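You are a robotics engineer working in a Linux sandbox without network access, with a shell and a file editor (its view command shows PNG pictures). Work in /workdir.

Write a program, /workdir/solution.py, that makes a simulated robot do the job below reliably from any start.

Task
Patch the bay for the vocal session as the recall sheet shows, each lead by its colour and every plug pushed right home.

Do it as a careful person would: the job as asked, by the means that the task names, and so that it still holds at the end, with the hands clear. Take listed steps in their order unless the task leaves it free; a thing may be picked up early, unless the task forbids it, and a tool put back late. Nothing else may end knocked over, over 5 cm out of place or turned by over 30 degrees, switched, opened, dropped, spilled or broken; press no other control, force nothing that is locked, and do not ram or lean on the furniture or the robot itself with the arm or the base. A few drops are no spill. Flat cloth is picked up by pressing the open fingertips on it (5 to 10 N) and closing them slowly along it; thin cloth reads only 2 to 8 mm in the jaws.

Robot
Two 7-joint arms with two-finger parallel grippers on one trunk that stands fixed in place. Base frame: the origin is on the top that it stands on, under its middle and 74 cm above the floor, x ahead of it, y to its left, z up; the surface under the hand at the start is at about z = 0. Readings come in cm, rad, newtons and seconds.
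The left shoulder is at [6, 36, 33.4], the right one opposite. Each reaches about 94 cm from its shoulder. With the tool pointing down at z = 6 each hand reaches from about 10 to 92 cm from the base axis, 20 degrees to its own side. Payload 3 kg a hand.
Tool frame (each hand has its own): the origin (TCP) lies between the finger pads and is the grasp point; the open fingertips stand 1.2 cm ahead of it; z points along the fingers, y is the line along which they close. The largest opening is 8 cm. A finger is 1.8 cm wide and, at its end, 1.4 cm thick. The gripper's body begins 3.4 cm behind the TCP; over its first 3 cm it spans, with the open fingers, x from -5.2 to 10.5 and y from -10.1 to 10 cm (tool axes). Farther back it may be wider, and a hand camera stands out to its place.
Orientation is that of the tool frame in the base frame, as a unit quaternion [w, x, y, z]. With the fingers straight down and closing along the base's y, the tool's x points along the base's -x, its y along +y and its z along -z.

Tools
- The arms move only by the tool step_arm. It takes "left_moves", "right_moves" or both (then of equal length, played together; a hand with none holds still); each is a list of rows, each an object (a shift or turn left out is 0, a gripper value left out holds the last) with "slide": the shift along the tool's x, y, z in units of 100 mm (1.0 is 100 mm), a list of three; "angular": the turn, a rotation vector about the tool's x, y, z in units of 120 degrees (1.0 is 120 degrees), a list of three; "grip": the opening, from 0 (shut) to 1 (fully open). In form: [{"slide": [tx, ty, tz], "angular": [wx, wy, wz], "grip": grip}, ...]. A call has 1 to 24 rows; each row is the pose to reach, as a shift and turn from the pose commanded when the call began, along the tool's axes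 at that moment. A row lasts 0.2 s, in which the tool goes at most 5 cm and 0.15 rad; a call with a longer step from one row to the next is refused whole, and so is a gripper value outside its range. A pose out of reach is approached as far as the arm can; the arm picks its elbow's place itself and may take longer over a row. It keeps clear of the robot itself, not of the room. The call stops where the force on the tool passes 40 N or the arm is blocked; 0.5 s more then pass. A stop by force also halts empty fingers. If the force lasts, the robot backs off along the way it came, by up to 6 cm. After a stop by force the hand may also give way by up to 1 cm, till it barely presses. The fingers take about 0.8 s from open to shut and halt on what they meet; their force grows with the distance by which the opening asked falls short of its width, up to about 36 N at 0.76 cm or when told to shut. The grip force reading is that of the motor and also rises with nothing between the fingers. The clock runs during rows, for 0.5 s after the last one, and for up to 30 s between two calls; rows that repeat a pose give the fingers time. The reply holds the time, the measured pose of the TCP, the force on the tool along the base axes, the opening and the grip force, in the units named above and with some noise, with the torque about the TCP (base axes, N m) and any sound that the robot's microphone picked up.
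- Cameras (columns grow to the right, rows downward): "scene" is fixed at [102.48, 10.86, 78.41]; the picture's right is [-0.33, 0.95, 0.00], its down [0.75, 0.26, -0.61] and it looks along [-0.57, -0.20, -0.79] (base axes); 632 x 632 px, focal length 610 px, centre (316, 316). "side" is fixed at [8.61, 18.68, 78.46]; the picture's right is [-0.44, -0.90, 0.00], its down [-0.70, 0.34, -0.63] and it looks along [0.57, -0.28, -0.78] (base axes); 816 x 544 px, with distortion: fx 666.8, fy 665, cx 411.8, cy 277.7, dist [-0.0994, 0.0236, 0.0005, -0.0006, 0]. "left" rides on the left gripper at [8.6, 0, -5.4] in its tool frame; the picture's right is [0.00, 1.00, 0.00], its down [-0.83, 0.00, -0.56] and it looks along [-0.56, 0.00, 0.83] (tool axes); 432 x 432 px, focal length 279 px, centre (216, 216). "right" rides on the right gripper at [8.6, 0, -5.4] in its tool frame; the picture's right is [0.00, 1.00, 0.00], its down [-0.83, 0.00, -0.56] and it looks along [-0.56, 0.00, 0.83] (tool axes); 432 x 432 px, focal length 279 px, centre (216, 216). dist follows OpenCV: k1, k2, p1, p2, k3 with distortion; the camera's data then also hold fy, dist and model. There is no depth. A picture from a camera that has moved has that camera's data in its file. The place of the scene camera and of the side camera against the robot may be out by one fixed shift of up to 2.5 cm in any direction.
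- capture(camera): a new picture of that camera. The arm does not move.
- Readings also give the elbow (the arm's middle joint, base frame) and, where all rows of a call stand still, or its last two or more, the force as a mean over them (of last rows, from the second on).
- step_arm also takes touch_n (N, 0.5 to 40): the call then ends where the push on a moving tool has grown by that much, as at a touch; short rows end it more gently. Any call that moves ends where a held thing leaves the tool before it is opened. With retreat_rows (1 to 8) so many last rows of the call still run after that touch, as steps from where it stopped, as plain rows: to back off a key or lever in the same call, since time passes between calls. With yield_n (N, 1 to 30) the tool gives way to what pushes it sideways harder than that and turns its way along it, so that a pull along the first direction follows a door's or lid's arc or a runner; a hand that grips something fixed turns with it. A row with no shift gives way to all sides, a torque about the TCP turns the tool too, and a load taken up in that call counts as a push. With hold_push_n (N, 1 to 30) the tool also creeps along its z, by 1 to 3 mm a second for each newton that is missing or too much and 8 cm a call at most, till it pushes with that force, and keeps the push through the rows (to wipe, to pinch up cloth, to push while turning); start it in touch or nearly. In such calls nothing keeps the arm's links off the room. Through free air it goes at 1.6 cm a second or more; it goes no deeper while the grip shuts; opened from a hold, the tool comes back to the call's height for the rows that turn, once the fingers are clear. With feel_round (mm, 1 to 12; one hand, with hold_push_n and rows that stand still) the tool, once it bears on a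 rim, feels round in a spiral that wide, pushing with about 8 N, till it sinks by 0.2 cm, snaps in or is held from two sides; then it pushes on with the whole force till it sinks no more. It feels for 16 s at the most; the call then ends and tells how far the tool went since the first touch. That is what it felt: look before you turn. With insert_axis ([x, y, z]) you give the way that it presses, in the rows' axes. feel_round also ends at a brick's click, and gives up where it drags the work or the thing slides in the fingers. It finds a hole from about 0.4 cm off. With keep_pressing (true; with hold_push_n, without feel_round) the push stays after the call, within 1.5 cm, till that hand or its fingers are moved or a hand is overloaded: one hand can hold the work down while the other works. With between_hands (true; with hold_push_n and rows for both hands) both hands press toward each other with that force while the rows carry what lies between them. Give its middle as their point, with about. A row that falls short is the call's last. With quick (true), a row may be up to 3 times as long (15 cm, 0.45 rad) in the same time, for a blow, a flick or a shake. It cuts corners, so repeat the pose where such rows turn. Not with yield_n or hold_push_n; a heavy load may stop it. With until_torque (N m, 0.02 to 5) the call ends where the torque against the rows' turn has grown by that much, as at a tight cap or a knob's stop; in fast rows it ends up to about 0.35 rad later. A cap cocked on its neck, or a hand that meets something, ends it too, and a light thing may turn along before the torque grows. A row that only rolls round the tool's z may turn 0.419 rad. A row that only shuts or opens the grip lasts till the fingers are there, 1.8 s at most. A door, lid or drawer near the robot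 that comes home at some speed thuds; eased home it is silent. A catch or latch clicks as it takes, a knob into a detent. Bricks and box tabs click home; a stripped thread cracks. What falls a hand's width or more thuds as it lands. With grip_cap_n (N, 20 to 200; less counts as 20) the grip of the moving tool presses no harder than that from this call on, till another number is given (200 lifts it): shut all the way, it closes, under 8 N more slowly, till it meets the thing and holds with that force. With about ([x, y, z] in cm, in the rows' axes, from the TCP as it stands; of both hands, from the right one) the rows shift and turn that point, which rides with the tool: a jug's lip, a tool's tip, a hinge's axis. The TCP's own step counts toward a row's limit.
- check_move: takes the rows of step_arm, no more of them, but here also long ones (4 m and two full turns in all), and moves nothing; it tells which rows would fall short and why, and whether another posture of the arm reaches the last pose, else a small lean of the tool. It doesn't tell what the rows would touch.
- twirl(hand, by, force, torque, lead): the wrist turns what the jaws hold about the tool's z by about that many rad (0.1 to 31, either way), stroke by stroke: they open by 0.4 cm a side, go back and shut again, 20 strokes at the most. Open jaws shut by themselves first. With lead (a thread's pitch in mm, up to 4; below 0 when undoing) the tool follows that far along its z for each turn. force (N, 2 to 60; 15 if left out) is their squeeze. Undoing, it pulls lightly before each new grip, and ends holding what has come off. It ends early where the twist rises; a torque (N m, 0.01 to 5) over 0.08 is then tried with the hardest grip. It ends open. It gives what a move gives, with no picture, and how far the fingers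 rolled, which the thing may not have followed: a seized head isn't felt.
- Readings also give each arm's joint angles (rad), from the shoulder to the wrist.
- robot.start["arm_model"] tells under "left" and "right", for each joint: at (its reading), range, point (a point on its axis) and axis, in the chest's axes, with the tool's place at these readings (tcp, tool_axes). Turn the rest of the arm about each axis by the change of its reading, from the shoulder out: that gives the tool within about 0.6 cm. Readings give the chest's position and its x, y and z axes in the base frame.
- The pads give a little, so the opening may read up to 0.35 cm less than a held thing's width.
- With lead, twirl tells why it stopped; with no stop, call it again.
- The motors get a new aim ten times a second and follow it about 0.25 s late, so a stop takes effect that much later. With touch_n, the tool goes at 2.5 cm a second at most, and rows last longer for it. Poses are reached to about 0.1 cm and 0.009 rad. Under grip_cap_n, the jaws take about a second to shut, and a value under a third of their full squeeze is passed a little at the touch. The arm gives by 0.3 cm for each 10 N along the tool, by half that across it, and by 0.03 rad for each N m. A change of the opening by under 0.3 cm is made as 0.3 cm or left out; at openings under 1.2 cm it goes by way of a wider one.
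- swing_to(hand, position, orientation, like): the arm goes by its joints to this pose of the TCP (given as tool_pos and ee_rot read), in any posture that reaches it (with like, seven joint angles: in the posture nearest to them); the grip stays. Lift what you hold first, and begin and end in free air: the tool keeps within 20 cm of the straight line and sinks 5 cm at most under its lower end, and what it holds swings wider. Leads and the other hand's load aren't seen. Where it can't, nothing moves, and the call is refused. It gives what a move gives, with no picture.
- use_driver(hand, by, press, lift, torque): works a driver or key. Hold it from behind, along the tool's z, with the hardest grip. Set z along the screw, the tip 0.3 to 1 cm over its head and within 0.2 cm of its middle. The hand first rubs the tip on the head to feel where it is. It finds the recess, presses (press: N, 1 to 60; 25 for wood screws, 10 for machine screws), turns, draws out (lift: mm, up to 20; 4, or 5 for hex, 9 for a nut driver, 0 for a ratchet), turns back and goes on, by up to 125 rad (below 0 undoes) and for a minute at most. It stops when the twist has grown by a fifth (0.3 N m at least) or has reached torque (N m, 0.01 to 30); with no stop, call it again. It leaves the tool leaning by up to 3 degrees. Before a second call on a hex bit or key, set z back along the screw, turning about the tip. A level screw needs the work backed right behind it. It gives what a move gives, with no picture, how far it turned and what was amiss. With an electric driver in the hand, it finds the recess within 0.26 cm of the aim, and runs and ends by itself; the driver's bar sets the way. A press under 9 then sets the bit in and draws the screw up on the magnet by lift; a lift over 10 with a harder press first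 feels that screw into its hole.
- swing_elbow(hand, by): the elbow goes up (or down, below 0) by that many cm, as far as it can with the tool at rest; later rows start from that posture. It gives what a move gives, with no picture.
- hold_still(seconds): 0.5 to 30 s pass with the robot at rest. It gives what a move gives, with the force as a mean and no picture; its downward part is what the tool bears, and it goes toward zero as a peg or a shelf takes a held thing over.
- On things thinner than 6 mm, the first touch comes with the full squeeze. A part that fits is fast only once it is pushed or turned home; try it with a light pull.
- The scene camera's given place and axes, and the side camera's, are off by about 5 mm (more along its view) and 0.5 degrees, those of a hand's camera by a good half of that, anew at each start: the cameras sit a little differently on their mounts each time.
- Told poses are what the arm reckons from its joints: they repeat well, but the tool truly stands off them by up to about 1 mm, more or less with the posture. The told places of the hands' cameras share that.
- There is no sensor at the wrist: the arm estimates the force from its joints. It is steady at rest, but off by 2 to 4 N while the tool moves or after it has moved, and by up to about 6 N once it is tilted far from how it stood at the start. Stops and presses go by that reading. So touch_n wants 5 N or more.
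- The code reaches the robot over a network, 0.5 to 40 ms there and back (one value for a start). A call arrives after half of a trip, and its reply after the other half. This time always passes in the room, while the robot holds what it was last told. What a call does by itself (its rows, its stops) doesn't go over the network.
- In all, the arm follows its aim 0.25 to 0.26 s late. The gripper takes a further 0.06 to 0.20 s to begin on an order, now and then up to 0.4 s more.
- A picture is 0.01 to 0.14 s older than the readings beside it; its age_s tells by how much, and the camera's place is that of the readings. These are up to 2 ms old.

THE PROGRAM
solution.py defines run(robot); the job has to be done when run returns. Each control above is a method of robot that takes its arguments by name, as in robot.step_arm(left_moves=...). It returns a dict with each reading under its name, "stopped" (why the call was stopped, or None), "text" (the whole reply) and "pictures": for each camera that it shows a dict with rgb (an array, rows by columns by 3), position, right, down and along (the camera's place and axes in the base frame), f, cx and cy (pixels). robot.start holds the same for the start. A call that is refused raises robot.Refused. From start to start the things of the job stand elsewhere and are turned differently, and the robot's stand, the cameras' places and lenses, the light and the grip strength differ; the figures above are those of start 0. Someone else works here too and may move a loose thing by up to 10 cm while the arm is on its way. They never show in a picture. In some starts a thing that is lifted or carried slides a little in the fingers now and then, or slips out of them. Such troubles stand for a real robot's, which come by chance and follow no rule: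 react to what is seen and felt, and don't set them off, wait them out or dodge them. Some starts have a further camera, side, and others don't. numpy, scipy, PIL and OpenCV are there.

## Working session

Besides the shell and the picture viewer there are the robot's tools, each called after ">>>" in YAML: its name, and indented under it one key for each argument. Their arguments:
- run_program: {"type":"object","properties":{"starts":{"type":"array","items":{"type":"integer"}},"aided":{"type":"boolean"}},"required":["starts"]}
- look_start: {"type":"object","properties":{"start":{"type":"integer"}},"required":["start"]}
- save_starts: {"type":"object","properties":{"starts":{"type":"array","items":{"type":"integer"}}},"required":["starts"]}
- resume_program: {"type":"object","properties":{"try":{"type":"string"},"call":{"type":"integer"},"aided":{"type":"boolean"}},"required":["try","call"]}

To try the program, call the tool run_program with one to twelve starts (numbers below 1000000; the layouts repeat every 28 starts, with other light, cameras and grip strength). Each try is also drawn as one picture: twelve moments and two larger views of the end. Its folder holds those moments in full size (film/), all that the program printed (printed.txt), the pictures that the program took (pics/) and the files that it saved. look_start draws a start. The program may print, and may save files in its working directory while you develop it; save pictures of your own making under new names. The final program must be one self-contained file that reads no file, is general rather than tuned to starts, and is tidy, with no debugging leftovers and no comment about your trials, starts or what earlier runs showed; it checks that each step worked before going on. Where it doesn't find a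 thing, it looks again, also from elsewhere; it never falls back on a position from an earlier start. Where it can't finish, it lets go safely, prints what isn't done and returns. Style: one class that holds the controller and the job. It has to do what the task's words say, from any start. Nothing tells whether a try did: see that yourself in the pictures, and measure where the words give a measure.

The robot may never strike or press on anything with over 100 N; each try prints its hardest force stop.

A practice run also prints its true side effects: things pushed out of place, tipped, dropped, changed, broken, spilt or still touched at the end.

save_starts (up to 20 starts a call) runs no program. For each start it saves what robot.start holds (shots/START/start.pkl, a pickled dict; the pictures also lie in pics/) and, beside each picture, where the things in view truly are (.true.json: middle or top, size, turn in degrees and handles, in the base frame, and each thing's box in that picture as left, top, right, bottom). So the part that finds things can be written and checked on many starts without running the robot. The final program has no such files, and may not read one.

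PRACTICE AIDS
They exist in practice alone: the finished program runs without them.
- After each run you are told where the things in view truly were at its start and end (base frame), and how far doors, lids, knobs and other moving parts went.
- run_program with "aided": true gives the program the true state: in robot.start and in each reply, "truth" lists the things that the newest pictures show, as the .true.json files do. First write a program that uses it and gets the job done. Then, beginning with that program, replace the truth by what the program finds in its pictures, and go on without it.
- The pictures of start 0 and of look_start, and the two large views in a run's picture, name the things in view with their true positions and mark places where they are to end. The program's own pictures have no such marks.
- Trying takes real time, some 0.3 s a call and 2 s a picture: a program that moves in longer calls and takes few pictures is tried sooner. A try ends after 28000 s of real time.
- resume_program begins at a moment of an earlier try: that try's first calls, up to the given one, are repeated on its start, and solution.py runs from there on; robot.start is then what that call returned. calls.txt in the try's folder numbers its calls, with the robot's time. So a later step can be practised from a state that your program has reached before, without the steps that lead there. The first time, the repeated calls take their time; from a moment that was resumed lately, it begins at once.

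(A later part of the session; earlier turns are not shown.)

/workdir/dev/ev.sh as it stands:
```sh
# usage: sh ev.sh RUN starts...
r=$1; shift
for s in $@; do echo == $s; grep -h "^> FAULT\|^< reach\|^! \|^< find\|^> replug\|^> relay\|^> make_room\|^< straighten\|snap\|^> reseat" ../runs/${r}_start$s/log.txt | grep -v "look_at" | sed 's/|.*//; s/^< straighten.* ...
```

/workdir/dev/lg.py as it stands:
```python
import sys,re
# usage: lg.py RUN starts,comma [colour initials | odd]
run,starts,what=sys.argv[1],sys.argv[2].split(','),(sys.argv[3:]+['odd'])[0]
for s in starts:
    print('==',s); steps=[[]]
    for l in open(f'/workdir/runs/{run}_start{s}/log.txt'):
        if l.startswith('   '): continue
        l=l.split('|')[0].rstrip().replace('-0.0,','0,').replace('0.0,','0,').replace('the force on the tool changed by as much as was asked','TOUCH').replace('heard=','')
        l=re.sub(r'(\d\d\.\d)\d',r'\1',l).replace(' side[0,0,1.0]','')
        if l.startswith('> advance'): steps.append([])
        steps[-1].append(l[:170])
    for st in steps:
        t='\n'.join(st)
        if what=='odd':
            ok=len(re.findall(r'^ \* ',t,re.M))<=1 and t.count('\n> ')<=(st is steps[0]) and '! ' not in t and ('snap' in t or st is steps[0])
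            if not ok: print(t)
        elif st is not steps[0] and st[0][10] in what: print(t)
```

>>> run_program:
  starts: [0,1,16,166,144,163,153,148,185,171,175,189]
  aided: true

```text
start 0: the program ran to its end; ended at 787 s after 408 calls; force stops 0; side effects: none; picture: runs/031_start0/film.png
truly, at the start (base frame, cm): green jack lead middle [55.4, 0.6, 0.4]; green jack plug middle [57.2, -9.2, 0.7], turned 179.0 degrees; green jack plug middle [53.2, -9.2, 0.7], turned 179.0 degrees; red jack lead middle [37.6, 5.6, 0.4]; red jack plug middle [39.9, -4.1, 0.7], turned -178.0 degrees; red jack plug middle [36.0, -4.2, 0.7], turned -178.0 degrees; yellow jack lead middle [76.4, -1.5, 0.4]; yellow jack plug middle [76.5, -11.5, 0.7], turned 169.0 degrees; yellow jack plug middle [72.6, -10.7, 0.7], turned 169.0 degrees; purple jack lead middle [33.9, -4.1, 0.3]; purple jack plug middle [35.4, -14.2, 0.7], turned 163.0 degrees; purple jack plug middle [31.6, -13.0, 0.7], turned 163.0 degrees; orange jack lead middle [46.0, 1.2, 0.4]; orange jack plug middle [49.0, -8.3, 0.7], turned -174.0 degrees; orange jack plug middle [45.0, -8.8, 0.7], turned -174.0 degrees; white jack lead middle [62.8, 7.4, 0.4]
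truly, at the end (base frame, cm): green jack lead middle [55.4, 0.6, 0.4]; green jack plug middle [57.2, -9.2, 0.7], turned 179.0 degrees; green jack plug middle [53.2, -9.2, 0.7], turned 179.0 degrees; red jack lead middle [37.6, 5.6, 0.4]; red jack plug middle [39.9, -4.1, 0.7], turned -178.0 degrees; red jack plug middle [35.9, -4.2, 0.7], turned -177.0 degrees; yellow jack lead middle [76.4, -1.5, 0.4]; yellow jack plug middle [76.5, -11.5, 0.7], turned 169.0 degrees; yellow jack plug middle [72.6, -10.7, 0.7], turned 169.0 degrees; purple jack lead middle [54.9, -23.3, 9.1]; purple jack plug middle [53.6, -23.1, 5.5], turned 38.0 degrees; purple jack plug middle [59.7, -18.9, 5.4], turned 7.0 degrees; orange jack lead middle [45.1, -25.1, 10.6]; orange jack plug middle [44.2, -18.9, 5.4], turned 1.0 degrees; orange jack plug middle [50.4, -23.1, 5.4], turned -28.0 degrees; white jack lead middle [62.8, 7.4, 0.4]
Setback: no plug is in the fingers
Setback: no plug is in the fingers
Done: the bay is patched as the recall sheet shows.

start 1: the program ran to its end; ended at 821 s after 462 calls; force stops 0; side effects: none; picture: runs/031_start1/film.png
truly, at the start (base frame, cm): green jack lead middle [58.4, 1.1, 0.4]; green jack plug middle [60.5, -8.7, 0.7], turned -179.0 degrees; green jack plug middle [56.5, -8.7, 0.7], turned -179.0 degrees; red jack lead middle [34.9, -9.0, 0.4]; red jack plug middle [33.7, -19.0, 0.7], turned 162.0 degrees; red jack plug middle [29.9, -17.7, 0.7], turned 162.0 degrees; yellow jack lead middle [72.6, -14.0, 0.4]; yellow jack plug middle [78.8, -21.8, 0.7], turned -153.0 degrees; yellow jack plug middle [75.2, -23.6, 0.7], turned -153.0 degrees; purple jack lead middle [31.2, 10.9, 0.3]; purple jack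 plug middle [33.8, 1.3, 0.7], turned -176.0 degrees; purple jack plug middle [29.9, 1.0, 0.7], turned -176.0 degrees; orange jack lead middle [50.2, 1.2, 0.4]; orange jack plug middle [52.3, -8.6, 0.7], turned -180.0 degrees; orange jack plug middle [48.3, -8.6, 0.7], turned -180.0 degrees; white jack lead middle [67.2, 0.6, 0.4]
truly, at the end (base frame, cm): green jack lead middle [58.4, 1.1, 0.4]; green jack plug middle [60.5, -8.7, 0.7], turned -179.0 degrees; green jack plug middle [56.6, -8.7, 0.7], turned -179.0 degrees; red jack lead middle [36.2, -10.4, 0.4]; red jack plug middle [33.2, -19.9, 0.7], turned 150.0 degrees; red jack plug middle [29.7, -17.9, 0.7], turned 152.0 degrees; yellow jack lead middle [72.6, -14.0, 0.4]; yellow jack plug middle [78.8, -21.8, 0.7], turned -153.0 degrees; yellow jack plug middle [75.2, -23.6, 0.7], turned -153.0 degrees; purple jack lead middle [58.5, -24.1, 13.4]; purple jack plug middle [53.6, -23.1, 5.4], turned 63.0 degrees; purple jack plug middle [59.8, -18.9, 5.4], turned 1.0 degrees; orange jack lead middle [46.1, -25.4, 10.8]; orange jack plug middle [44.2, -18.9, 5.4], turned 3.0 degrees; orange jack plug middle [50.5, -23.1, 5.4], turned 24.0 degrees; white jack lead middle [67.2, 0.6, 0.4]
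Setback: the plug could not be set in as it was held
Setback: no plug is in the fingers
Setback: no plug is in the fingers
Setback: no plug is in the fingers
Setback: the plug could not be set in as it was held
Done: the bay is patched as the recall sheet shows.

start 16: the program ran to its end; ended at 517 s after 304 calls; force stops 0; side effects: none; picture: runs/031_start16/film.png
truly, at the start (base frame, cm): green jack lead middle [57.6, 2.7, 0.4]; green jack plug middle [58.3, -7.2, 0.7], turned 172.0 degrees; green jack plug middle [54.3, -6.7, 0.7], turned 172.0 degrees; red jack lead middle [33.4, -11.4, 0.4]; red jack plug middle [30.0, -20.7, 0.7], turned 148.0 degrees; red jack plug middle [26.5, -18.7, 0.7], turned 149.0 degrees; yellow jack lead middle [79.5, -9.2, 0.4]; yellow jack plug middle [81.2, -19.0, 0.7], turned 178.0 degrees; yellow jack plug middle [77.2, -18.9, 0.7], turned 178.0 degrees; purple jack lead middle [38.7, -2.7, 0.4]; purple jack plug middle [36.9, -12.5, 0.7], turned 158.0 degrees; purple jack plug middle [33.1, -11.0, 0.7], turned 158.0 degrees; orange jack lead middle [48.7, 3.7, 0.4]; orange jack plug middle [49.2, -6.2, 0.7], turned 172.0 degrees; orange jack plug middle [45.3, -5.7, 0.7], turned 172.0 degrees; white jack lead middle [64.1, 5.8, 0.4]
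truly, at the end (base frame, cm): green jack lead middle [57.6, 2.7, 0.4]; green jack plug middle [58.3, -7.2, 0.7], turned 172.0 degrees; green jack plug middle [54.3, -6.7, 0.7], turned 172.0 degrees; red jack lead middle [33.5, -11.4, 0.4]; red jack plug middle [30.0, -20.7, 0.7], turned 148.0 degrees; red jack plug middle [26.6, -18.6, 0.7], turned 147.0 degrees; yellow jack lead middle [79.5, -9.2, 0.4]; yellow jack plug middle [81.2, -19.0, 0.7], turned 178.0 degrees; yellow jack plug middle [77.2, -18.9, 0.7], turned 178.0 degrees; purple jack lead middle [58.5, -23.9, 13.7]; purple jack plug middle [53.6, -23.1, 5.4], turned 40.0 degrees; purple jack plug middle [59.7, -18.9, 5.4], turned 4.0 degrees; orange jack lead middle [45.8, -25.3, 10.8]; orange jack plug middle [44.3, -18.9, 5.4], turned -12.0 degrees; orange jack plug middle [50.5, -23.1, 5.4], turned 9.0 degrees; white jack lead middle [64.1, 5.8, 0.4]
Setback: the plug could not be set in as it was held
Setback: no plug is in the fingers
Done: the bay is patched as the recall sheet shows.

start 166: the program ran to its end; ended at 1102 s after 546 calls; force stops 0; side effects: none; picture: runs/031_start166/film.png
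truly, at the start (base frame, cm): green jack lead middle [54.9, -0.6, 0.4]; green jack plug middle [56.9, -10.4, 0.7], turned 180.0 degrees; green jack plug middle [52.9, -10.4, 0.7], turned -180.0 degrees; red jack lead middle [35.6, 1.7, 0.4]; red jack plug middle [40.9, -6.8, 0.7], turned -160.0 degrees; red jack plug middle [37.1, -8.1, 0.7], turned -160.0 degrees; yellow jack lead middle [74.0, 0.0, 0.4]; yellow jack plug middle [78.1, -9.1, 0.7], turned -167.0 degrees; yellow jack plug middle [74.2, -10.0, 0.7], turned -167.0 degrees; purple jack lead middle [33.3, -7.1, 0.4]; purple jack plug middle [33.3, -17.2, 0.7], turned 150.0 degrees; purple jack plug middle [29.8, -15.2, 0.7], turned 150.0 degrees; orange jack lead middle [48.0, 3.3, 0.4]; orange jack plug middle [49.3, -6.6, 0.7], turned 176.0 degrees; orange jack plug middle [45.3, -6.3, 0.7], turned 176.0 degrees; white jack lead middle [65.6, 6.6, 0.4]
truly, at the end (base frame, cm): green jack lead middle [57.4, -23.3, 14.2]; green jack plug middle [53.5, -18.9, 5.4], turned -1.0 degrees; green jack plug middle [62.9, -23.1, 5.5], turned -9.0 degrees; red jack lead middle [57.8, -19.3, 13.3]; red jack plug middle [62.8, -18.9, 5.4], turned -75.0 degrees; red jack plug middle [59.7, -23.1, 5.4], turned -80.0 degrees; yellow jack lead middle [53.6, -24.1, 10.5]; yellow jack plug middle [56.7, -18.9, 5.4], turned -69.0 degrees; yellow jack plug middle [56.7, -23.1, 5.4], turned -75.0 degrees; purple jack lead middle [55.6, -23.1, 8.8]; purple jack plug middle [53.5, -23.1, 5.4], turned 46.0 degrees; purple jack plug middle [59.7, -18.9, 5.4], turned -1.0 degrees; orange jack lead middle [46.2, -25.4, 9.8]; orange jack plug middle [44.3, -18.9, 5.4], turned -7.0 degrees; orange jack plug middle [50.4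, -23.1, 5.4], turned 25.0 degrees; white jack lead middle [45.3, -23.2, 14.4]
Done: the bay is patched as the recall sheet shows.

start 144: the program ran to its end; ended at 2071 s after 1019 calls; force stops 2, the hardest at 51 N; side effects: none; picture: runs/031_start144/film.png
truly, at the start (base frame, cm): green jack lead middle [61.8, -5.1, 0.4]; green jack plug middle [61.0, -15.1, 0.7], turned 164.0 degrees; green jack plug middle [57.2, -14.0, 0.7], turned 164.0 degrees; red jack lead middle [45.5, 1.1, 1.0]; red jack plug middle [38.2, -5.1, 0.7], turned -44.0 degrees; red jack plug middle [36.5, -1.9, 0.8], turned -77.0 degrees; yellow jack lead middle [69.6, -2.5, 0.4]; yellow jack plug middle [76.5, -9.7, 0.7], turned -147.0 degrees; yellow jack plug middle [73.1, -11.8, 0.7], turned -147.0 degrees; purple jack lead middle [25.8, -8.2, 0.4]; purple jack plug middle [29.9, -17.3, 0.7], turned -167.0 degrees; purple jack plug middle [26.0, -18.2, 0.7], turned -167.0 degrees; orange jack lead middle [47.1, -0.2, 0.4]; orange jack plug middle [53.9, -7.6, 0.7], turned -150.0 degrees; orange jack plug middle [50.1, -9.8, 0.7], turned -151.0 degrees; white jack lead middle [78.9, -15.9, 0.4]
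truly, at the end (base frame, cm): green jack lead middle [58.1, -27.6, 13.5]; green jack plug middle [62.9, -28.1, 5.4], turned -65.0 degrees; green jack plug middle [53.6, -23.9, 5.4], turned 13.0 degrees; red jack lead middle [61.2, -22.0, 9.1]; red jack plug middle [59.7, -28.1, 5.6], turned -111.0 degrees; red jack plug middle [62.9, -23.9, 5.4], turned 83.0 degrees; yellow jack lead middle [58.9, -25.5, 14.4]; yellow jack plug middle [56.7, -23.9, 5.4], turned -58.0 degrees; yellow jack plug middle [56.6, -28.1, 5.4], turned -146.0 degrees; purple jack lead middle [56.8, -27.7, 14.3]; purple jack plug middle [53.5, -28.1, 5.4], turned 25.0 degrees; purple jack plug middle [59.7, -23.9, 5.4], turned -14.0 degrees; orange jack lead middle [46.3, -30.5, 9.9]; orange jack plug middle [44.2, -23.9, 5.4], turned -2.0 degrees; orange jack plug middle [50.5, -28.1, 5.4], turned 27.0 degrees; white jack lead middle [45.3, -27.9, 14.6]
Setback: the fingers met something on the way to the plug
Setback: the fingers met something on the way to the plug
Setback: the fingers met something on the way to the plug
Setback: the fingers met something on the way to the plug
Setback: stopped (left hand): the force on the tool passed its limit at 51 N (the readings are from after the stop); the commanded pose is now the measured one
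Setback: stopped (right hand): the force on the tool passed its limit at 45 N (the readings are from after the stop); the commanded pose is now the measured one
Setback: the plug would not go home
Done: the bay is patched as the recall sheet shows.

start 163: the program ran to its end; ended at 1190 s after 615 calls; force stops 0; side effects: none; picture: runs/031_start163/film.png
truly, at the start (base frame, cm): green jack lead middle [54.7, 4.7, 0.4]; green jack plug middle [59.0, -4.3, 0.7], turned -166.0 degrees; green jack plug middle [55.2, -5.3, 0.7], turned -166.0 degrees; red jack lead middle [39.3, 7.0, 0.4]; red jack plug middle [41.9, -2.6, 0.7], turned -176.0 degrees; red jack plug middle [37.9, -2.9, 0.7], turned -176.0 degrees; yellow jack lead middle [68.7, -8.2, 1.3]; yellow jack plug middle [74.2, -16.2, 0.7], turned -155.0 degrees; yellow jack plug middle [70.6, -17.9, 0.7], turned -155.0 degrees; purple jack lead middle [29.2, -6.9, 0.4]; purple jack plug middle [30.4, -16.8, 0.7], turned 176.0 degrees; purple jack plug middle [26.4, -16.5, 0.7], turned 176.0 degrees; orange jack lead middle [45.4, 1.5, 0.4]; orange jack plug middle [49.9, -7.4, 0.7], turned -165.0 degrees; orange jack plug middle [46.0, -8.4, 0.7], turned -165.0 degrees; white jack lead middle [70.0, 3.2, 0.4]
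truly, at the end (base frame, cm): green jack lead middle [57.8, -23.4, 13.4]; green jack plug middle [62.9, -23.1, 5.4], turned -116.0 degrees; green jack plug middle [53.6, -18.9, 5.4], turned -1.0 degrees; red jack lead middle [61.2, -20.8, 15.1]; red jack plug middle [62.9, -18.9, 5.4], turned -87.0 degrees; red jack plug middle [59.8, -23.1, 5.4], turned -94.0 degrees; yellow jack lead middle [57.4, -20.6, 15.0]; yellow jack plug middle [56.7, -18.9, 5.4], turned -67.0 degrees; yellow jack plug middle [56.7, -23.1, 5.4], turned -74.0 degrees; purple jack lead middle [57.6, -24.2, 13.7]; purple jack plug middle [53.5, -23.1, 5.4], turned 25.0 degrees; purple jack plug middle [59.8, -18.9, 5.4], turned 2.0 degrees; orange jack lead middle [46.1, -25.5, 10.0]; orange jack plug middle [44.2, -18.9, 5.4], turned -3.0 degrees; orange jack plug middle [50.5, -23.1, 5.4], turned 28.0 degrees; white jack lead middle [45.5, -22.8, 14.5]
Done: the bay is patched as the recall sheet shows.

start 153: the program ran to its end; ended at 1112 s after 587 calls; force stops 0; side effects: none; picture: runs/031_start153/film.png
truly, at the start (base frame, cm): green jack lead middle [63.4, 2.3, 0.6]; green jack plug middle [59.5, -6.5, 0.7], turned 146.0 degrees; green jack plug middle [58.0, -5.8, 0.7], turned 156.0 degrees; red jack lead middle [36.1, 3.8, 0.4]; red jack plug middle [39.8, -5.3, 0.7], turned -169.0 degrees; red jack plug middle [36.9, -6.0, 0.7], turned -164.0 degrees; yellow jack lead middle [83.0, 1.7, 0.4]; yellow jack plug middle [78.9, -7.4, 0.7], turned 144.0 degrees; yellow jack plug middle [75.6, -5.0, 0.7], turned 144.0 degrees; purple jack lead middle [32.5, -6.3, 0.4]; purple jack plug middle [34.2, -16.2, 0.7], turned 179.0 degrees; purple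 jack plug middle [30.2, -16.0, 0.7], turned 178.0 degrees; orange jack lead middle [44.7, 0.1, 0.4]; orange jack plug middle [48.2, -9.3, 0.7], turned -171.0 degrees; orange jack plug middle [44.3, -9.9, 0.7], turned -171.0 degrees; white jack lead middle [67.6, 0.4, 0.5]
truly, at the end (base frame, cm): green jack lead middle [57.9, -22.6, 13.9]; green jack plug middle [62.9, -23.1, 5.5], turned 84.0 degrees; green jack plug middle [53.6, -18.9, 5.4], turned 84.0 degrees; red jack lead middle [58.7, -19.5, 13.9]; red jack plug middle [62.8, -18.9, 5.4], turned -81.0 degrees; red jack plug middle [59.8, -23.1, 5.4], turned -88.0 degrees; yellow jack lead middle [55.5, -22.1, 15.0]; yellow jack plug middle [56.6, -18.9, 5.4], turned -83.0 degrees; yellow jack plug middle [56.7, -23.1, 5.4], turned -90.0 degrees; purple jack lead middle [57.4, -25.0, 12.7]; purple jack plug middle [53.5, -23.1, 5.4], turned 32.0 degrees; purple jack plug middle [59.7, -18.9, 5.4], turned 0.0 degrees; orange jack lead middle [46.3, -25.4, 9.8]; orange jack plug middle [44.2, -18.9, 5.4], turned 3.0 degrees; orange jack plug middle [50.5, -23.1, 5.4], turned 31.0 degrees; white jack lead middle [45.7, -23.2, 14.3]
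Done: the bay is patched as the recall sheet shows.

start 148: the program ran to its end; ended at 1192 s after 602 calls; force stops 0; side effects: none; picture: runs/031_start148/film.png
truly, at the start (base frame, cm): green jack lead middle [60.5, -0.2, 0.4]; green jack plug middle [60.5, -10.1, 0.7], turned 168.0 degrees; green jack plug middle [56.6, -9.3, 0.7], turned 169.0 degrees; red jack lead middle [36.4, 0.7, 0.4]; red jack plug middle [39.5, -8.8, 0.7], turned -174.0 degrees; red jack plug middle [35.5, -9.3, 0.7], turned -173.0 degrees; yellow jack lead middle [74.9, -9.2, 0.4]; yellow jack plug middle [78.8, -18.4, 0.7], turned -168.0 degrees; yellow jack plug middle [74.9, -19.3, 0.7], turned -168.0 degrees; purple jack lead middle [27.6, -0.8, 0.4]; purple jack plug middle [29.6, -10.6, 0.7], turned -180.0 degrees; purple jack plug middle [25.6, -10.7, 0.7], turned -180.0 degrees; orange jack lead middle [49.7, 1.8, 0.4]; orange jack plug middle [52.4, -7.8, 0.7], turned -176.0 degrees; orange jack plug middle [48.4, -8.1, 0.7], turned -176.0 degrees; white jack lead middle [66.5, 1.7, 0.4]
truly, at the end (base frame, cm): green jack lead middle [57.9, -21.8, 14.9]; green jack plug middle [53.5, -18.9, 5.4], turned 8.0 degrees; green jack plug middle [62.9, -23.1, 5.6], turned -13.0 degrees; red jack lead middle [58.8, -19.8, 14.0]; red jack plug middle [62.8, -18.9, 5.4], turned -66.0 degrees; red jack plug middle [59.8, -23.1, 5.4], turned -74.0 degrees; yellow jack lead middle [54.4, -21.8, 14.7]; yellow jack plug middle [56.6, -18.9, 5.4], turned -50.0 degrees; yellow jack plug middle [56.7, -23.1, 5.4], turned -83.0 degrees; purple jack lead middle [57.7, -24.9, 12.9]; purple jack plug middle [53.5, -23.1, 5.4], turned 29.0 degrees;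 purple jack plug middle [59.7, -18.9, 5.4], turned -1.0 degrees; orange jack lead middle [46.3, -25.5, 10.0]; orange jack plug middle [44.2, -18.9, 5.4], turned 7.0 degrees; orange jack plug middle [50.4, -23.1, 5.4], turned 31.0 degrees; white jack lead middle [45.5, -23.3, 14.3]
Done: the bay is patched as the recall sheet shows.

start 185: the program ran to its end; ended at 1104 s after 568 calls; force stops 0; side effects: none; picture: runs/031_start185/film.png
truly, at the start (base frame, cm): green jack lead middle [58.6, 3.4, 0.4]; green jack plug middle [60.2, -6.5, 0.7], turned 178.0 degrees; green jack plug middle [56.2, -6.3, 0.7], turned 178.0 degrees; red jack lead middle [38.9, 2.5, 0.4]; red jack plug middle [41.7, -7.1, 0.7], turned -175.0 degrees; red jack plug middle [37.7, -7.4, 0.7], turned -175.0 degrees; yellow jack lead middle [73.8, -8.1, 0.4]; yellow jack plug middle [79.9, -16.0, 0.7], turned -154.0 degrees; yellow jack plug middle [76.3, -17.8, 0.7], turned -154.0 degrees; purple jack lead middle [30.9, -5.1, 0.4]; purple jack plug middle [29.5, -15.0, 0.7], turned 160.0 degrees; purple jack plug middle [25.7, -13.7, 0.7], turned 161.0 degrees; orange jack lead middle [45.4, 3.4, 0.4]; orange jack plug middle [50.2, -5.4, 0.7], turned -163.0 degrees; orange jack plug middle [46.4, -6.6, 0.7], turned -163.0 degrees; white jack lead middle [66.2, 5.1, 0.4]
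truly, at the end (base frame, cm): green jack lead middle [57.7, -23.2, 13.5]; green jack plug middle [62.8, -23.1, 5.4], turned -129.0 degrees; green jack plug middle [53.6, -18.9, 5.4], turned -2.0 degrees; red jack lead middle [60.7, -20.6, 15.1]; red jack plug middle [62.9, -18.9, 5.4], turned -83.0 degrees; red jack plug middle [59.8, -23.1, 5.4], turned -91.0 degrees; yellow jack lead middle [56.0, -21.0, 15.2]; yellow jack plug middle [56.7, -18.9, 5.4], turned -63.0 degrees; yellow jack plug middle [56.7, -23.1, 5.4], turned -78.0 degrees; purple jack lead middle [57.1, -23.8, 14.1]; purple jack plug middle [53.5, -23.1, 5.4], turned 24.0 degrees; purple jack plug middle [59.7, -18.9, 5.4], turned -2.0 degrees; orange jack lead middle [46.7, -24.6, 7.7]; orange jack plug middle [44.3, -18.9, 5.4], turned -1.0 degrees; orange jack plug middle [50.5, -23.1, 5.4], turned 25.0 degrees; white jack lead middle [45.9, -25.2, 11.2]
Done: the bay is patched as the recall sheet shows.

start 171: the program ran to its end; ended at 1224 s after 619 calls; force stops 0; side effects: none; picture: runs/031_start171/film.png
truly, at the start (base frame, cm): green jack lead middle [56.3, -5.8, 0.4]; green jack plug middle [58.1, -15.6, 0.7], turned 179.0 degrees; green jack plug middle [54.1, -15.5, 0.7], turned 179.0 degrees; red jack lead middle [33.5, -15.5, 0.4]; red jack plug middle [32.7, -25.4, 0.7], turned 164.0 degrees; red jack plug middle [28.9, -24.4, 0.7], turned 164.0 degrees; yellow jack lead middle [78.5, -8.1, 0.4]; yellow jack plug middle [75.8, -17.7, 0.7], turned 153.0 degrees; yellow jack plug middle [72.2, -15.9, 0.7], turned 153.0 degrees; purple jack lead middle [32.9, 1.2, 0.4]; purple jack plug middle [31.7, -8.8, 0.7], turned 162.0 degrees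; purple jack plug middle [27.9, -7.5, 0.7], turned 162.0 degrees; orange jack lead middle [44.6, -4.3, 0.4]; orange jack plug middle [48.1, -13.7, 0.7], turned -171.0 degrees; orange jack plug middle [44.2, -14.3, 0.7], turned -171.0 degrees; white jack lead middle [65.9, -0.7, 0.4]
truly, at the end (base frame, cm): green jack lead middle [57.5, -28.7, 12.8]; green jack plug middle [62.9, -28.1, 5.5], turned -61.0 degrees; green jack plug middle [53.6, -23.9, 5.4], turned 11.0 degrees; red jack lead middle [59.5, -25.2, 14.7]; red jack plug middle [62.8, -23.9, 5.4], turned -79.0 degrees; red jack plug middle [59.8, -28.1, 5.4], turned -86.0 degrees; yellow jack lead middle [55.9, -26.0, 15.2]; yellow jack plug middle [56.7, -23.9, 5.4], turned -58.0 degrees; yellow jack plug middle [56.7, -28.1, 5.4], turned -71.0 degrees; purple jack lead middle [57.5, -29.9, 13.0]; purple jack plug middle [53.5, -28.1, 5.4], turned 23.0 degrees; purple jack plug middle [59.7, -23.9, 5.4], turned -2.0 degrees; orange jack lead middle [46.2, -30.5, 10.3]; orange jack plug middle [44.2, -23.9, 5.4], turned 0.0 degrees; orange jack plug middle [50.5, -28.1, 5.4], turned 28.0 degrees; white jack lead middle [45.4, -28.1, 14.5]
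Done: the bay is patched as the recall sheet shows.

start 175: the program ran to its end; ended at 1109 s after 562 calls; force stops 0; side effects: none; picture: runs/031_start175/film.png
truly, at the start (base frame, cm): green jack lead middle [57.0, 2.6, 0.4]; green jack plug middle [58.9, -7.2, 0.7], turned 180.0 degrees; green jack plug middle [54.9, -7.2, 0.7], turned 180.0 degrees; red jack lead middle [39.8, 0.4, 0.4]; red jack plug middle [39.9, -9.5, 0.7], turned 169.0 degrees; red jack plug middle [36.0, -8.8, 0.7], turned 169.0 degrees; yellow jack lead middle [71.3, -8.3, 0.4]; yellow jack plug middle [77.3, -16.3, 0.7], turned -155.0 degrees; yellow jack plug middle [73.7, -18.0, 0.7], turned -155.0 degrees; purple jack lead middle [32.5, 5.6, 0.4]; purple jack plug middle [30.8, -4.3, 0.7], turned 159.0 degrees; purple jack plug middle [27.1, -2.8, 0.7], turned 159.0 degrees; orange jack lead middle [47.1, 5.7, 0.4]; orange jack plug middle [50.4, -3.8, 0.7], turned -172.0 degrees; orange jack plug middle [46.4, -4.3, 0.7], turned -172.0 degrees; white jack lead middle [66.5, -0.6, 0.7]
truly, at the end (base frame, cm): green jack lead middle [58.2, -21.6, 14.9]; green jack plug middle [53.5, -18.9, 5.4], turned 1.0 degrees; green jack plug middle [62.9, -23.1, 5.5], turned -16.0 degrees; red jack lead middle [58.7, -19.7, 13.9]; red jack plug middle [62.9, -18.9, 5.4], turned -67.0 degrees; red jack plug middle [59.8, -23.1, 5.4], turned -82.0 degrees; yellow jack lead middle [55.2, -21.8, 15.0]; yellow jack plug middle [56.6, -18.9, 5.4], turned -67.0 degrees; yellow jack plug middle [56.7, -23.1, 5.4], turned -73.0 degrees; purple jack lead middle [57.2, -24.7, 13.3]; purple jack plug middle [53.5, -23.1, 5.4], turned 27.0 degrees; purple jack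 plug middle [59.7, -18.9, 5.4], turned -1.0 degrees; orange jack lead middle [46.1, -25.4, 10.3]; orange jack plug middle [44.2, -18.9, 5.4], turned -1.0 degrees; orange jack plug middle [50.5, -23.1, 5.4], turned 28.0 degrees; white jack lead middle [45.1, -22.1, 14.7]
Done: the bay is patched as the recall sheet shows.

start 189: the program ran to its end; ended at 1053 s after 593 calls; force stops 0; side effects: none; picture: runs/031_start189/film.png
truly, at the start (base frame, cm): green jack lead middle [56.8, -4.1, 0.4]; green jack plug middle [58.5, -14.0, 0.7], turned 172.0 degrees; green jack plug middle [54.6, -13.5, 0.7], turned 172.0 degrees; red jack lead middle [33.5, -13.7, 0.4]; red jack plug middle [33.1, -22.4, 0.7], turned -176.0 degrees; red jack plug middle [29.1, -22.7, 0.7], turned -176.0 degrees; yellow jack lead middle [74.4, -13.8, 0.4]; yellow jack plug middle [80.0, -22.1, 0.7], turned -157.0 degrees; yellow jack plug middle [76.3, -23.7, 0.7], turned -157.0 degrees; purple jack lead middle [30.8, 0.1, 0.3]; purple jack plug middle [33.1, -9.6, 0.8], turned -178.0 degrees; purple jack plug middle [29.1, -9.8, 0.7], turned -178.0 degrees; orange jack lead middle [47.1, -0.4, 0.4]; orange jack plug middle [48.0, -10.4, 0.7], turned 174.0 degrees; orange jack plug middle [44.0, -9.9, 0.7], turned 174.0 degrees; white jack lead middle [54.4, 5.2, 0.4]
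truly, at the end (base frame, cm): green jack lead middle [57.7, -28.2, 13.4]; green jack plug middle [62.9, -28.1, 5.4], turned -135.0 degrees; green jack plug middle [53.5, -23.9, 5.4], turned 6.0 degrees; red jack lead middle [57.7, -24.7, 9.5]; red jack plug middle [62.8, -23.9, 5.4], turned -50.0 degrees; red jack plug middle [59.8, -28.1, 5.4], turned -75.0 degrees; yellow jack lead middle [55.9, -26.3, 15.2]; yellow jack plug middle [56.7, -23.9, 5.4], turned -76.0 degrees; yellow jack plug middle [56.7, -28.1, 5.4], turned -78.0 degrees; purple jack lead middle [58.4, -29.4, 13.1]; purple jack plug middle [53.5, -28.1, 5.4], turned 30.0 degrees; purple jack plug middle [59.8, -23.9, 5.4], turned 2.0 degrees; orange jack lead middle [46.1, -30.4, 10.6]; orange jack plug middle [44.2, -23.9, 5.4], turned 0.0 degrees; orange jack plug middle [50.4, -28.1, 5.4], turned 25.0 degrees; white jack lead middle [46.1, -29.1, 13.4]
Done: the bay is patched as the recall sheet shows.
```

```bash
cd /workdir/dev; for s in 148 166 153 171 175; do echo == $s; awk '/^> advance green/{n++} n==2' ../runs/031_start$s/log.txt | sed -n '/^< carry/,$p' | grep -v "view v\|seating\|look_at" | sed 's/|.*//; s/stopped in row [0-9]* (.* hand): //' | cut -c1-150 | head -13; done
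```

```text
== 148
< carry S(h-20 c15)
   #562 st l (63.29,-22.19,10.96) F4 w1.26   
 * #563 st l (63.22,-22.23,9.35) F9 w1.26   
< enter True 
 * #564 st l (63.22,-22.23,9.33) F9 w1.26   
   raw it sank and bears again, or is held from two sides; the commanded pose is now the measured one
 * #565 st l (63.22,-22.22,8.68) F3 w1.29 sank (-0.01,0.00,-0.65) 
   #566 st l (63.27,-22.15,8.67) F5 w1.29   
   raw it sank and bears again, or is held from two sides; the commanded pose is now the measured one
 * #567 st l (63.23,-22.20,8.60) F5 w1.29 sank (-0.04,-0.03,-0.07) 
   #568 st l (63.20,-22.19,8.67) F4 w2.00   
   #569 st l (63.18,-22.32,8.56) F3 w2.00   
   #570 st l (63.16,-22.29,8.58) F3 w1.29   
== 166
< carry S(h-20 c18)
   #507 st l (63.09,-22.26,10.58) F5 w1.30   
 * #508 st l (63.10,-22.36,9.20) F10 w1.30   
< enter True 
 * #509 st l (63.14,-22.32,9.19) F9 w1.30   
   raw it sank and bears again, or is held from two sides; the commanded pose is now the measured one
 * #510 st l (63.06,-22.29,8.49) F6 w1.30 sank (-0.10,0.00,-0.71) 
   #511 st l (63.11,-22.31,8.51) F6 w1.30   
   raw it sank and bears again, or is held from two sides; the commanded pose is now the measured one
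 * #512 st l (63.07,-22.30,8.50) F6 w1.30 sank (-0.04,-0.01,-0.01) 
   #513 st l (63.13,-22.26,8.51) F7 w2.02   
   #514 st l (63.09,-22.51,8.53) F3 w2.00   
   #515 st l (63.05,-22.54,8.54) F3 w1.31   
== 153
< carry S(h5 c3)
   #514 st l (53.48,-18.10,10.53) F2 w1.29   
   #515 st l (53.49,-18.13,8.47) F6 w1.29   
< enter True 
   #516 st l (53.49,-18.13,8.47) F7 w1.29   
   raw it sank and bears again, or is held from two sides; the commanded pose is now the measured one
 * #517 st l (53.52,-18.08,7.23) F4 w1.29 sank (0.01,0.06,-1.26) heard=snap 
   #518 st l (53.50,-18.09,7.21) F3 w1.99   
   #519 st l (52.95,-11.11,19.21) F3 w1.99   
== 171
< carry S(h-40 c27 staged)
   #580 st r (63.35,-27.44,10.54) F5 w1.30   
 * #581 st r (63.39,-27.49,10.03) F10 w1.30   
   raw it sank and bears again, or is held from two sides; the commanded pose is now the measured one
 * #582 st r (63.37,-27.60,9.12) F7 w1.30 sank (-0.01,-0.10,-0.91) 
< enter True 
   #583 st r (63.38,-27.50,9.16) F8 w1.30   
   raw it sank and bears again, or is held from two sides; the commanded pose is now the measured one
 * #584 st r (63.37,-27.73,8.48) F5 w1.30 sank (-0.01,-0.22,-0.66) 
   #585 st r (63.50,-27.82,8.58) F8 w1.92   
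   #586 st r (63.34,-27.71,8.65) F5 w1.96   
   #587 st r (63.28,-27.58,8.65) F4 w1.29   
   raw it sank and bears again, or is held from two sides; the commanded pose is now the measured one
== 175
< carry S(h-20 c18)
   #525 st l (63.24,-22.23,10.47) F3 w1.32   
   #526 st l (63.21,-22.30,8.68) F7 w1.32   
< enter True 
   #527 st l (63.18,-22.33,8.65) F5 w1.32   
   raw it sank and bears again, or is held from two sides; the commanded pose is now the measured one
 * #528 st l (63.15,-22.24,7.63) F2 w1.32 sank (-0.03,0.09,-1.05) 
   #529 st l (63.19,-22.21,7.82) F2 w1.98   
   #530 st l (63.21,-22.39,7.65) F4 w2.00   
   #531 st l (63.18,-22.42,7.60) F3 w1.32   
   raw it sank and bears again, or is held from two sides; the commanded pose is now the measured one
 * #532 st l (63.24,-22.41,7.28) F3 w1.32 sank (0.04,-0.01,-0.34) heard=snap 
   #533 st l (63.25,-22.39,7.36) F4 w2.02   
```

```bash
cd /workdir/dev; cat sn.py; python3 sn.py 031 | tail -30
```

```text
# estimated standing out at the snap against the true height afterwards
from off import *
import re
R=[]
for p in sorted(sum([glob.glob('/workdir/runs/%s_*/log.txt'%a) for a in sys.argv[1:]],[])):
    L=open(p).readlines(); held=None; n=0
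    for i,l in enumerate(L):
        if l.startswith('> advance'): col=l.split()[2]
        m=re.match(r'< held v(\d+) .* -> p(\d+)\((.*?)\)',l)
        if m: held=(np.radians(float(m[2])),*eval(m[3])); n=0; v=int(m[1])
        if l.startswith(' * ') and ' st ' in l and l.count('(')>1: n+=1
        if l.startswith(' * ') and 'snap' in l and col!='white' and held:
            t=eval(re.search(r'\(.*?\)',l)[0]); est=t[2]-5-held[3]*np.cos(held[0])-held[1]*np.sin(held[0]); z=None
            for k in range(v+1,v+9):
                try: T=pickle.load(open(p.replace('log.txt','v%03d.pkl'%k),'rb'))['truth']
                except: break
                T=[q for q in T if q['name']==col+' jack plug' and norm(np.array(q['centre'][:2])-t[:2])<2]
                if T: z=T[0]['centre'][2]; break
            if z: R.append((z,est,n,col[0],p.split('/')[-2][1:].replace('_start','/')))
from collections import defaultdict
G=defaultdict(list)
for r in R: G[r[0],r[2]<=2].append(r)
for k in sorted(G):
    e=np.array([r[1] for r in G[k]]); print(k,len(e),np.percentile(e,[0,5,50,95,100]),[(r[3],r[4],round(r[1],2)) for r in G[k]][:8] if k[0]>5.45 else '')
(5.4, False) 4 [-0.72 -0.62  0.06  0.26  0.28] 
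(5.4, True) 93 [-0.5  -0.23 -0.04  0.08  0.25] 
(5.5, False) 4 [0.12 0.13 0.19 0.3  0.31] [('p', '31/0', np.float64(0.21)), ('g', '31/153', np.float64(0.31)), ('g', '31/166', np.float64(0.12)), ('g', '31/171', np.float64(0.16))]
(5.5, True) 1 [0.08 0.08 0.08 0.08 0.08] [('g', '31/175', np.float64(0.08))]
(5.6, False) 1 [0.23 0.23 0.23 0.23 0.23] [('g', '31/148', np.float64(0.23))]
(5.6, True) 2 [-0.43 -0.41 -0.2  -0.    0.02] [('r', '31/144', np.float64(-0.43)), ('r', '31/144', np.float64(0.02))]
(7.5, True) 1 [0.13 0.13 0.13 0.13 0.13] [('p', '31/16', np.float64(0.13))]
```

```bash
cd /workdir/dev; for s in 148 166 171; do echo == $s; awk '/^> advance green/{n++} n==2' ../runs/031_start$s/log.txt | sed -n '/^< carry/,$p' | grep -v "view v\|seating\|look_at\|raw it sank" | sed 's/| t[0-9]*//; s/stopped in row [0-9]* (.* hand): //' | cut -c1-150 | sed -n '10,15p'; done; echo; awk '/^> advance green/{n++} n==1' ../runs/031_start153/log.txt | sed -n '/^< carry/,$p' | grep -v "view v\|seating\|look_at\|raw it sank" | sed 's/| t[0-9]*//' | head -16;  grep -n "inspect" ../runs/031_start{148,144,166,171,175,153}/log.txt | cut -c8-200 | tail -14; grep -n "^56[4-9]\|^57[0-3]" ../runs/031_start148/calls.txt | cut -c1-250 | head
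```

```text
== 148
 * #567 st l (63.23,-22.20,8.60) F5 w1.29 sank (-0.04,-0.03,-0.07)  [0.4, 1.2, 0.5, 1.1, 0.5, 0.8, -1.7]
   #568 st l (63.20,-22.19,8.67) F4 w2.00    [0.4, 1.2, 0.5, 1.1, 0.5, 0.8, -1.7]
   #569 st l (63.18,-22.32,8.56) F3 w2.00    [0.6, 1.2, 0.3, 1.0, 0.3, 0.9, -1.4]
   #570 st l (63.16,-22.29,8.58) F3 w1.29    [0.6, 1.2, 0.3, 1.0, 0.3, 0.9, -1.4]
   raw it sank and bears again, or is held from two sides; the commanded pose is now the measured one
 * #571 st l (63.19,-22.29,7.54) F7 w1.29 sank (0.02,0.00,-1.04) heard=snap  [0.6, 1.2, 0.3, 0.9, 0.3, 0.9, -1.4]
== 166
 * #512 st l (63.07,-22.30,8.50) F6 w1.30 sank (-0.04,-0.01,-0.01)  [0.4, 1.2, 0.5, 1.1, 0.4, 0.8, -1.7]
   #513 st l (63.13,-22.26,8.51) F7 w2.02    [0.4, 1.2, 0.5, 1.1, 0.4, 0.8, -1.6]
   #514 st l (63.09,-22.51,8.53) F3 w2.00    [0.6, 1.2, 0.3, 1.0, 0.2, 0.9, -1.4]
   #515 st l (63.05,-22.54,8.54) F3 w1.31    [0.6, 1.2, 0.3, 1.0, 0.2, 0.9, -1.4]
   raw it sank and bears again, or is held from two sides; the commanded pose is now the measured one
 * #516 st l (63.13,-22.63,7.37) F3 w1.33 sank (0.05,-0.08,-1.14) heard=snap  [0.6, 1.2, 0.3, 0.8, 0.2, 1.0, -1.4]
== 171
   #585 st r (63.50,-27.82,8.58) F8 w1.92    [-0.3, 1.0, 0.7, 1.4, -0.9, 1.8, -3.3]
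   #586 st r (63.34,-27.71,8.65) F5 w1.96    [-0.5, 0.9, 0.8, 1.7, -0.9, 1.4, -3.3]
   #587 st r (63.28,-27.58,8.65) F4 w1.29    [-0.5, 0.9, 0.8, 1.7, -0.9, 1.4, -3.3]
   raw it sank and bears again, or is held from two sides; the commanded pose is now the measured one
 * #588 st r (63.29,-27.68,7.39) F5 w1.27 sank (-0.03,-0.09,-1.23) heard=snap  [-0.5, 0.9, 0.8, 1.7, -0.9, 1.4, -3.3]
   #589 st r (63.34,-27.74,7.42) F5 w1.96    [-0.5, 0.9, 0.8, 1.7, -0.9, 1.4, -3.3]

/031_start148/log.txt:1219:< inspect v88 1:0.00 2:0.00 3:0.00 4:0.00 5:0.00 8:0.00 A:0.00 B:0.00 C:0.00 D:0.00 F:0.00 G:0.00 TRUE off: g0.2
/031_start144/log.txt:764:< inspect v44 2:0.00 3:0.00 C:0.00 TRUE off: r1.4
/031_start144/log.txt:1076:< inspect v54 2:0.00 3:0.00 C:0.00 TRUE off: r1.3
/031_start144/log.txt:1444:< inspect v64 2:0.00 3:0.00 C:0.00 TRUE off: r1.2
/031_start144/log.txt:1713:!  inspect failed: stopped (left hand): the force on the tool passed its limit at 51 N (the readings are from after the stop); th
/031_start144/log.txt:1793:!  inspect failed: stopped (right hand): the force on the tool passed its limit at 45 N (the readings are from after the stop); t
/031_start144/log.txt:1966:< inspect v85 3:0.48 A:0.00 C:0.00 TRUE off: y0.6
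/031_start144/log.txt:2027:< inspect v87 3:0.30 A:0.00 C:0.00 TRUE off: 
/031_start144/log.txt:2115:< inspect v92 3:0.00 A:0.00 C:0.00 TRUE off: 
/031_start144/log.txt:3107:< inspect v147 1:0.00 2:0.00 3:0.00 4:0.00 5:0.00 8:0.00 A:0.00 B:0.00 C:0.00 D:0.00 F:0.00 G:0.00 TRUE off: r0.2
/031_start166/log.txt:1304:< inspect v83 1:0.00 2:0.00 3:0.00 4:0.00 5:0.00 8:0.00 A:0.00 B:0.00 C:0.00 D:0.00 F:0.00 G:0.00 TRUE off: g0.1
/031_start171/log.txt:1571:< inspect v99 1:0.00 2:0.00 3:0.00 4:0.00 5:0.00 8:0.00 A:0.00 B:0.00 C:0.00 D:0.00 F:0.00 G:0.00 TRUE off: g0.1
/031_start175/log.txt:1358:< inspect v92 1:0.00 2:0.00 3:0.00 4:0.00 5:0.00 8:0.00 A:0.00 B:0.00 C:0.00 D:0.00 F:0.00 G:0.00 TRUE off: g0.1
/031_start153/log.txt:1306:< inspect v95 1:0.00 2:0.00 3:0.00 4:0.00 5:0.00 8:0.00 A:0.00 B:0.00 C:0.00 D:0.00 F:0.00 G:0.00 TRUE off: g0.1
564:564 1119.1 s step_arm
565:565 1121.5 s step_arm
566:566 1122.2 s step_arm
567:567 1128.4 s step_arm
568:568 1130.7 s step_arm
569:569 1132.8 s step_arm
570:570 1133.7 s step_arm
571:571 1141.5 s step_arm
572:572 1143.3 s step_arm
573:573 1149.2 s step_arm
```

```bash
cd /workdir/dev; sh ev.sh 031 144 | cut -c1-250 | head -16; python3 lg.py 031 144 r | grep -v look_at | cut -c1-140 | sed -n '1,200p' | grep -n "" | sed -n '18,75p'
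```

```text
== 144

find ([[76.6,-10.0,0.6],[-0.5,0.8,-0.0]],[[73.3,-12.2,0.6],[-0.5,0.8,0.0]]) TRUE 76.5,-9.7,0.7/91 73.1,-11.8,0.7/90 | reach G(r s44 c5/0 side[0.0,0.0,1.0]) (0, 2) |  snap 
find ([[55.0,-19.2,2.8],[-0.2,-0.2,0.9]]) TRUE 55.0,-19.4,3.2/18 | reach G(l s44 c4/0 side[-0.0,1.0,0.2]) (1, 2) |  snap 
find ([[37.9,-5.3,0.6],[0.7,0.7,0.0]],[[36.1,-2.0,0.6],[0.9,0.3,0.0]]) TRUE 38.2,-5.1,0.7/88 36.5,-1.9,0.8/93 | make_room red #127 v25 | reach G(r s90 o1.3 c2/0 side[0.0,0.0,1.0]) 
find ([[37.9,-5.5,0.6],[0.6,0.7,0.0]],[[36.1,-2.1,0.6],[0.9,0.3,0.0]]) TRUE 38.2,-5.2,0.7/88 36.5,-1.9,0.8/93 | reach G(r s44 c13/8 side[0.0,0.0,1.0]) (0, 1) |  snap 
find ([[60.3,-24.1,6.7],[-0.0,-0.8,0.4]]) TRUE 60.4,-24.1,6.8/61 | reach G(l s60 c28/8 side[-0.4,0.5,0.8]) (1, 0) | advance: the fingers met something on the way to the plug
find ([[60.4,-23.8,6.5],[-0.0,-0.8,0.5]]) TRUE 60.4,-24.2,6.8/61 | reach G(l s60 c23/9 side[-0.2,0.5,0.8]) (1, 0) | advance: the fingers met something on the way to the plug
find ([[60.4,-24.0,6.5],[-0.0,-0.8,0.4]]) TRUE 60.5,-24.2,6.7/63 | reach G(l s60 c32/9 side[-0.4,0.4,0.8]) (1, 0) | advance: the fingers met something on the way to the plug
find ([[60.4,-24.1,6.3],[0.0,-0.9,0.4]]) TRUE 60.5,-24.3,6.6/66 | reach G(l s60 c31/16 side[-0.5,0.4,0.8]) (1, 0) | advance: the fingers met something on the way to the plug | inspect: stopped (left hand): the force on the tool passed its limit at 51
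find ([[60.4,-24.1,6.3],[-0.0,-0.9,0.3]]) TRUE 60.5,-24.3,6.6/66 | replug red #379 v70 | reach G(r s44 c17/7 side[0.4,0.9,0.0]) (1, 0) |  snap  | inspect: stopped (right hand): the force on the tool passed its limit at 45 N (the readings are from aft
find ([[62.8,-23.7,8.1],[-0.0,-0.0,-1.0]]) TRUE 75.9,-23.4,0.7/86 62.9,-23.9,5.6/1 | replug red #456 v77 | reach G(l s44 c2/0 side[0.0,1.0,0.0]) (1, 0) |  snap  | reseat yellow #506 v86 | reach G(r s28 c2/0 side[-0.7,-0.7,0.0])  | reseat: the plug wo
find ([[64.8,-18.3,0.6],[-0.4,0.9,0.0]]) TRUE 64.6,-18.0,0.7/90 | reach G(r s44 c12/0 side[0.0,0.0,1.0]) (0, 1) |  snap 
find ([[29.9,-17.6,0.6],[-0.2,0.9,0.0]],[[26.0,-18.5,0.6],[-0.2,0.9,0.0]]) TRUE 29.9,-17.3,0.7/90 26.0,-18.2,0.7/90 | reach G(r s44 c20/0 side[0.0,0.0,1.0]) (1, 1) |  snap 
find ([[55.3,-16.2,2.3],[-0.3,-0.5,0.7]]) TRUE 55.3,-16.5,2.6/41 | reach G(l s44 c7/0 side[-0.2,0.8,0.5]) (0, 3) |  snap 
find ([[50.3,-10.2,0.6],[-0.4,0.8,0.0]],[[54.1,-7.9,0.6],[-0.5,0.8,0.0]]) TRUE 53.9,-7.6,0.7/90 50.1,-9.9,0.7/90 | reach G(l s44 c13/0 side[0.0,0.0,1.0]) (1, 6) |  snap 
18:< enter True
19: * #184 st r (60.5,-28.4,8.30) F6 w1.29 sank (0.08,-0.02,-0.74)
20: * #186 st r (60.5,-28.4,7.10) F5 w1.29 sank (0.06,0.02,-1.20) snap
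21:> advance red #189 v35
22:< find ([[60.3,-24.1,6.76],[-0.04,-0.88,0.48]]) TRUE 60.4,-24.1,6.8/61 59.8,-28.1,5.4/1
23:< reach G(l s60 c28/8 at[60.4,-24.2,6.8] side[-0.4,0.5,0.8]) (1, 0)
24: * #203 st l (58.8,-24.9,11.6) F9 w2.58
25:< confirm v37 moved [[0.04,0.38,-0.2],[0,0,-0.0]]
26: * #207 st l (59.4,-25.4,10.5) F12 w2.00 TOUCH
27:!  advance failed: the fingers met something on the way to the plug
28:> recover  #207 v38
29: * #208 st l (59.4,-25.4,10.5) F13 w2.00
30:< inspect v44 2:0.00 3:0.00 C:0.00 TRUE off: r1.4
31:> advance red #236 v45
32:< find ([[60.4,-23.8,6.57],[-0.05,-0.83,0.55]]) TRUE 60.4,-24.2,6.8/61 59.8,-28.1,5.4/1
33:< reach G(l s60 c23/9 at[60.4,-23.9,6.6] side[-0.2,0.5,0.8]) (1, 0)
34: * #252 st l (59.6,-24.4,10.7) F6 w1.97 TOUCH
35:!  advance failed: the fingers met something on the way to the plug
36:> recover  #252 v48
37:< inspect v54 2:0.00 3:0.00 C:0.00 TRUE off: r1.3
38:> advance red #281 v55
39:< find ([[60.4,-24.0,6.51],[0,-0.89,0.46]]) TRUE 60.5,-24.2,6.7/63 59.8,-28.1,5.4/1
40:< reach G(l s60 c32/9 at[60.5,-24.0,6.5] side[-0.4,0.4,0.8]) (1, 0)
41: * #298 st l (59.0,-25.0,11.0) F11 w2.04 TOUCH
42:!  advance failed: the fingers met something on the way to the plug
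43:> recover  #298 v58
44: * #299 st l (59.0,-25.0,11.1) F10 w2.04
45:< inspect v64 2:0.00 3:0.00 C:0.00 TRUE off: r1.2
46:> advance red #328 v65
47:< find ([[60.4,-24.1,6.37],[0.01,-0.9,0.44]]) TRUE 60.5,-24.3,6.6/66 59.8,-28.1,5.4/1
48:< reach G(l s60 c31/16 at[60.4,-24.1,6.4] side[-0.5,0.4,0.8]) (1, 0)
49: * #341 st l (58.3,-25.0,10.9) F12 w2.65
50: * #344 st l (58.3,-25.1,10.8) F12 w2.09
51: * #345 st l (58.4,-25.3,10.8) F13 w2.06 TOUCH
52:!  advance failed: the fingers met something on the way to the plug
53:> recover  #345 v68
54: * #346 st l (58.4,-25.4,10.8) F12 w2.07
55: * #347 st l (57.8,-25.0,12.6) F6 w2.04 TOUCH
56: * #348 st l (57.9,-24.0,13.4) F5 w2.04 TOUCH
57:> unhook  #348 v68
58: * #351 st l (57.1,-20.4,14.1) F6 w3.04 TOUCH
59: * #354 st l (56.3,-17.1,13.2) F7 w3.04 TOUCH
60: * #357 st l (53.6,-17.2,12.4) F10 w3.04 TOUCH
61: * #360 st l (56.3,-15.9,13.2) F9 w3.04 TOUCH
62: * #363 st l (56.9,-18.2,14.2) F7 w3.04 TOUCH
63: * #366 st l (56.1,-15.1,13.1) F7 w3.04 TOUCH
64: * #367 sw l (54.1,-11.1,8.01) F3 w3.04 FORCE at 51 N
65:!  inspect failed: stopped (left hand): the force on the tool passed its limit at 51 N (the readings are from after the stop); th
66:> recover  #367 v68
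67:> advance red #371 v68
68:< find ([[60.4,-24.1,6.34],[-0.01,-0.92,0.39]]) TRUE 60.5,-24.3,6.6/66 59.8,-28.1,5.4/1
69:> replug red #379 v70
70:< reach G(r s44 c17/7 at[59.7,-28.1,5.2] side[0.4,0.9,0.0]) (1, 0)
71: * #388 st r (60.0,-27.3,11.4) F1 w1.29  pop
72:< held v70 p44(1.05,0.00,2.28) -> p45(0.51,-0.01,1.66) TRUE 63.5,-9.3,15.0/26 62.9,-12.0,16.5/0
73:< held v71 p45(0.51,-0.01,1.66) -> p50(0.62,0.01,1.46) TRUE 63.5,-9.3,14.1/26 62.9,-12.0,15.6/1
74:< held v72 p50(0.62,0.01,1.46) -> p49(0.43,0.03,1.37) TRUE 63.5,-21.2,7.2/27 62.7,-24.2,8.6/6
75:< carry S(h-15 c7 staged)
```

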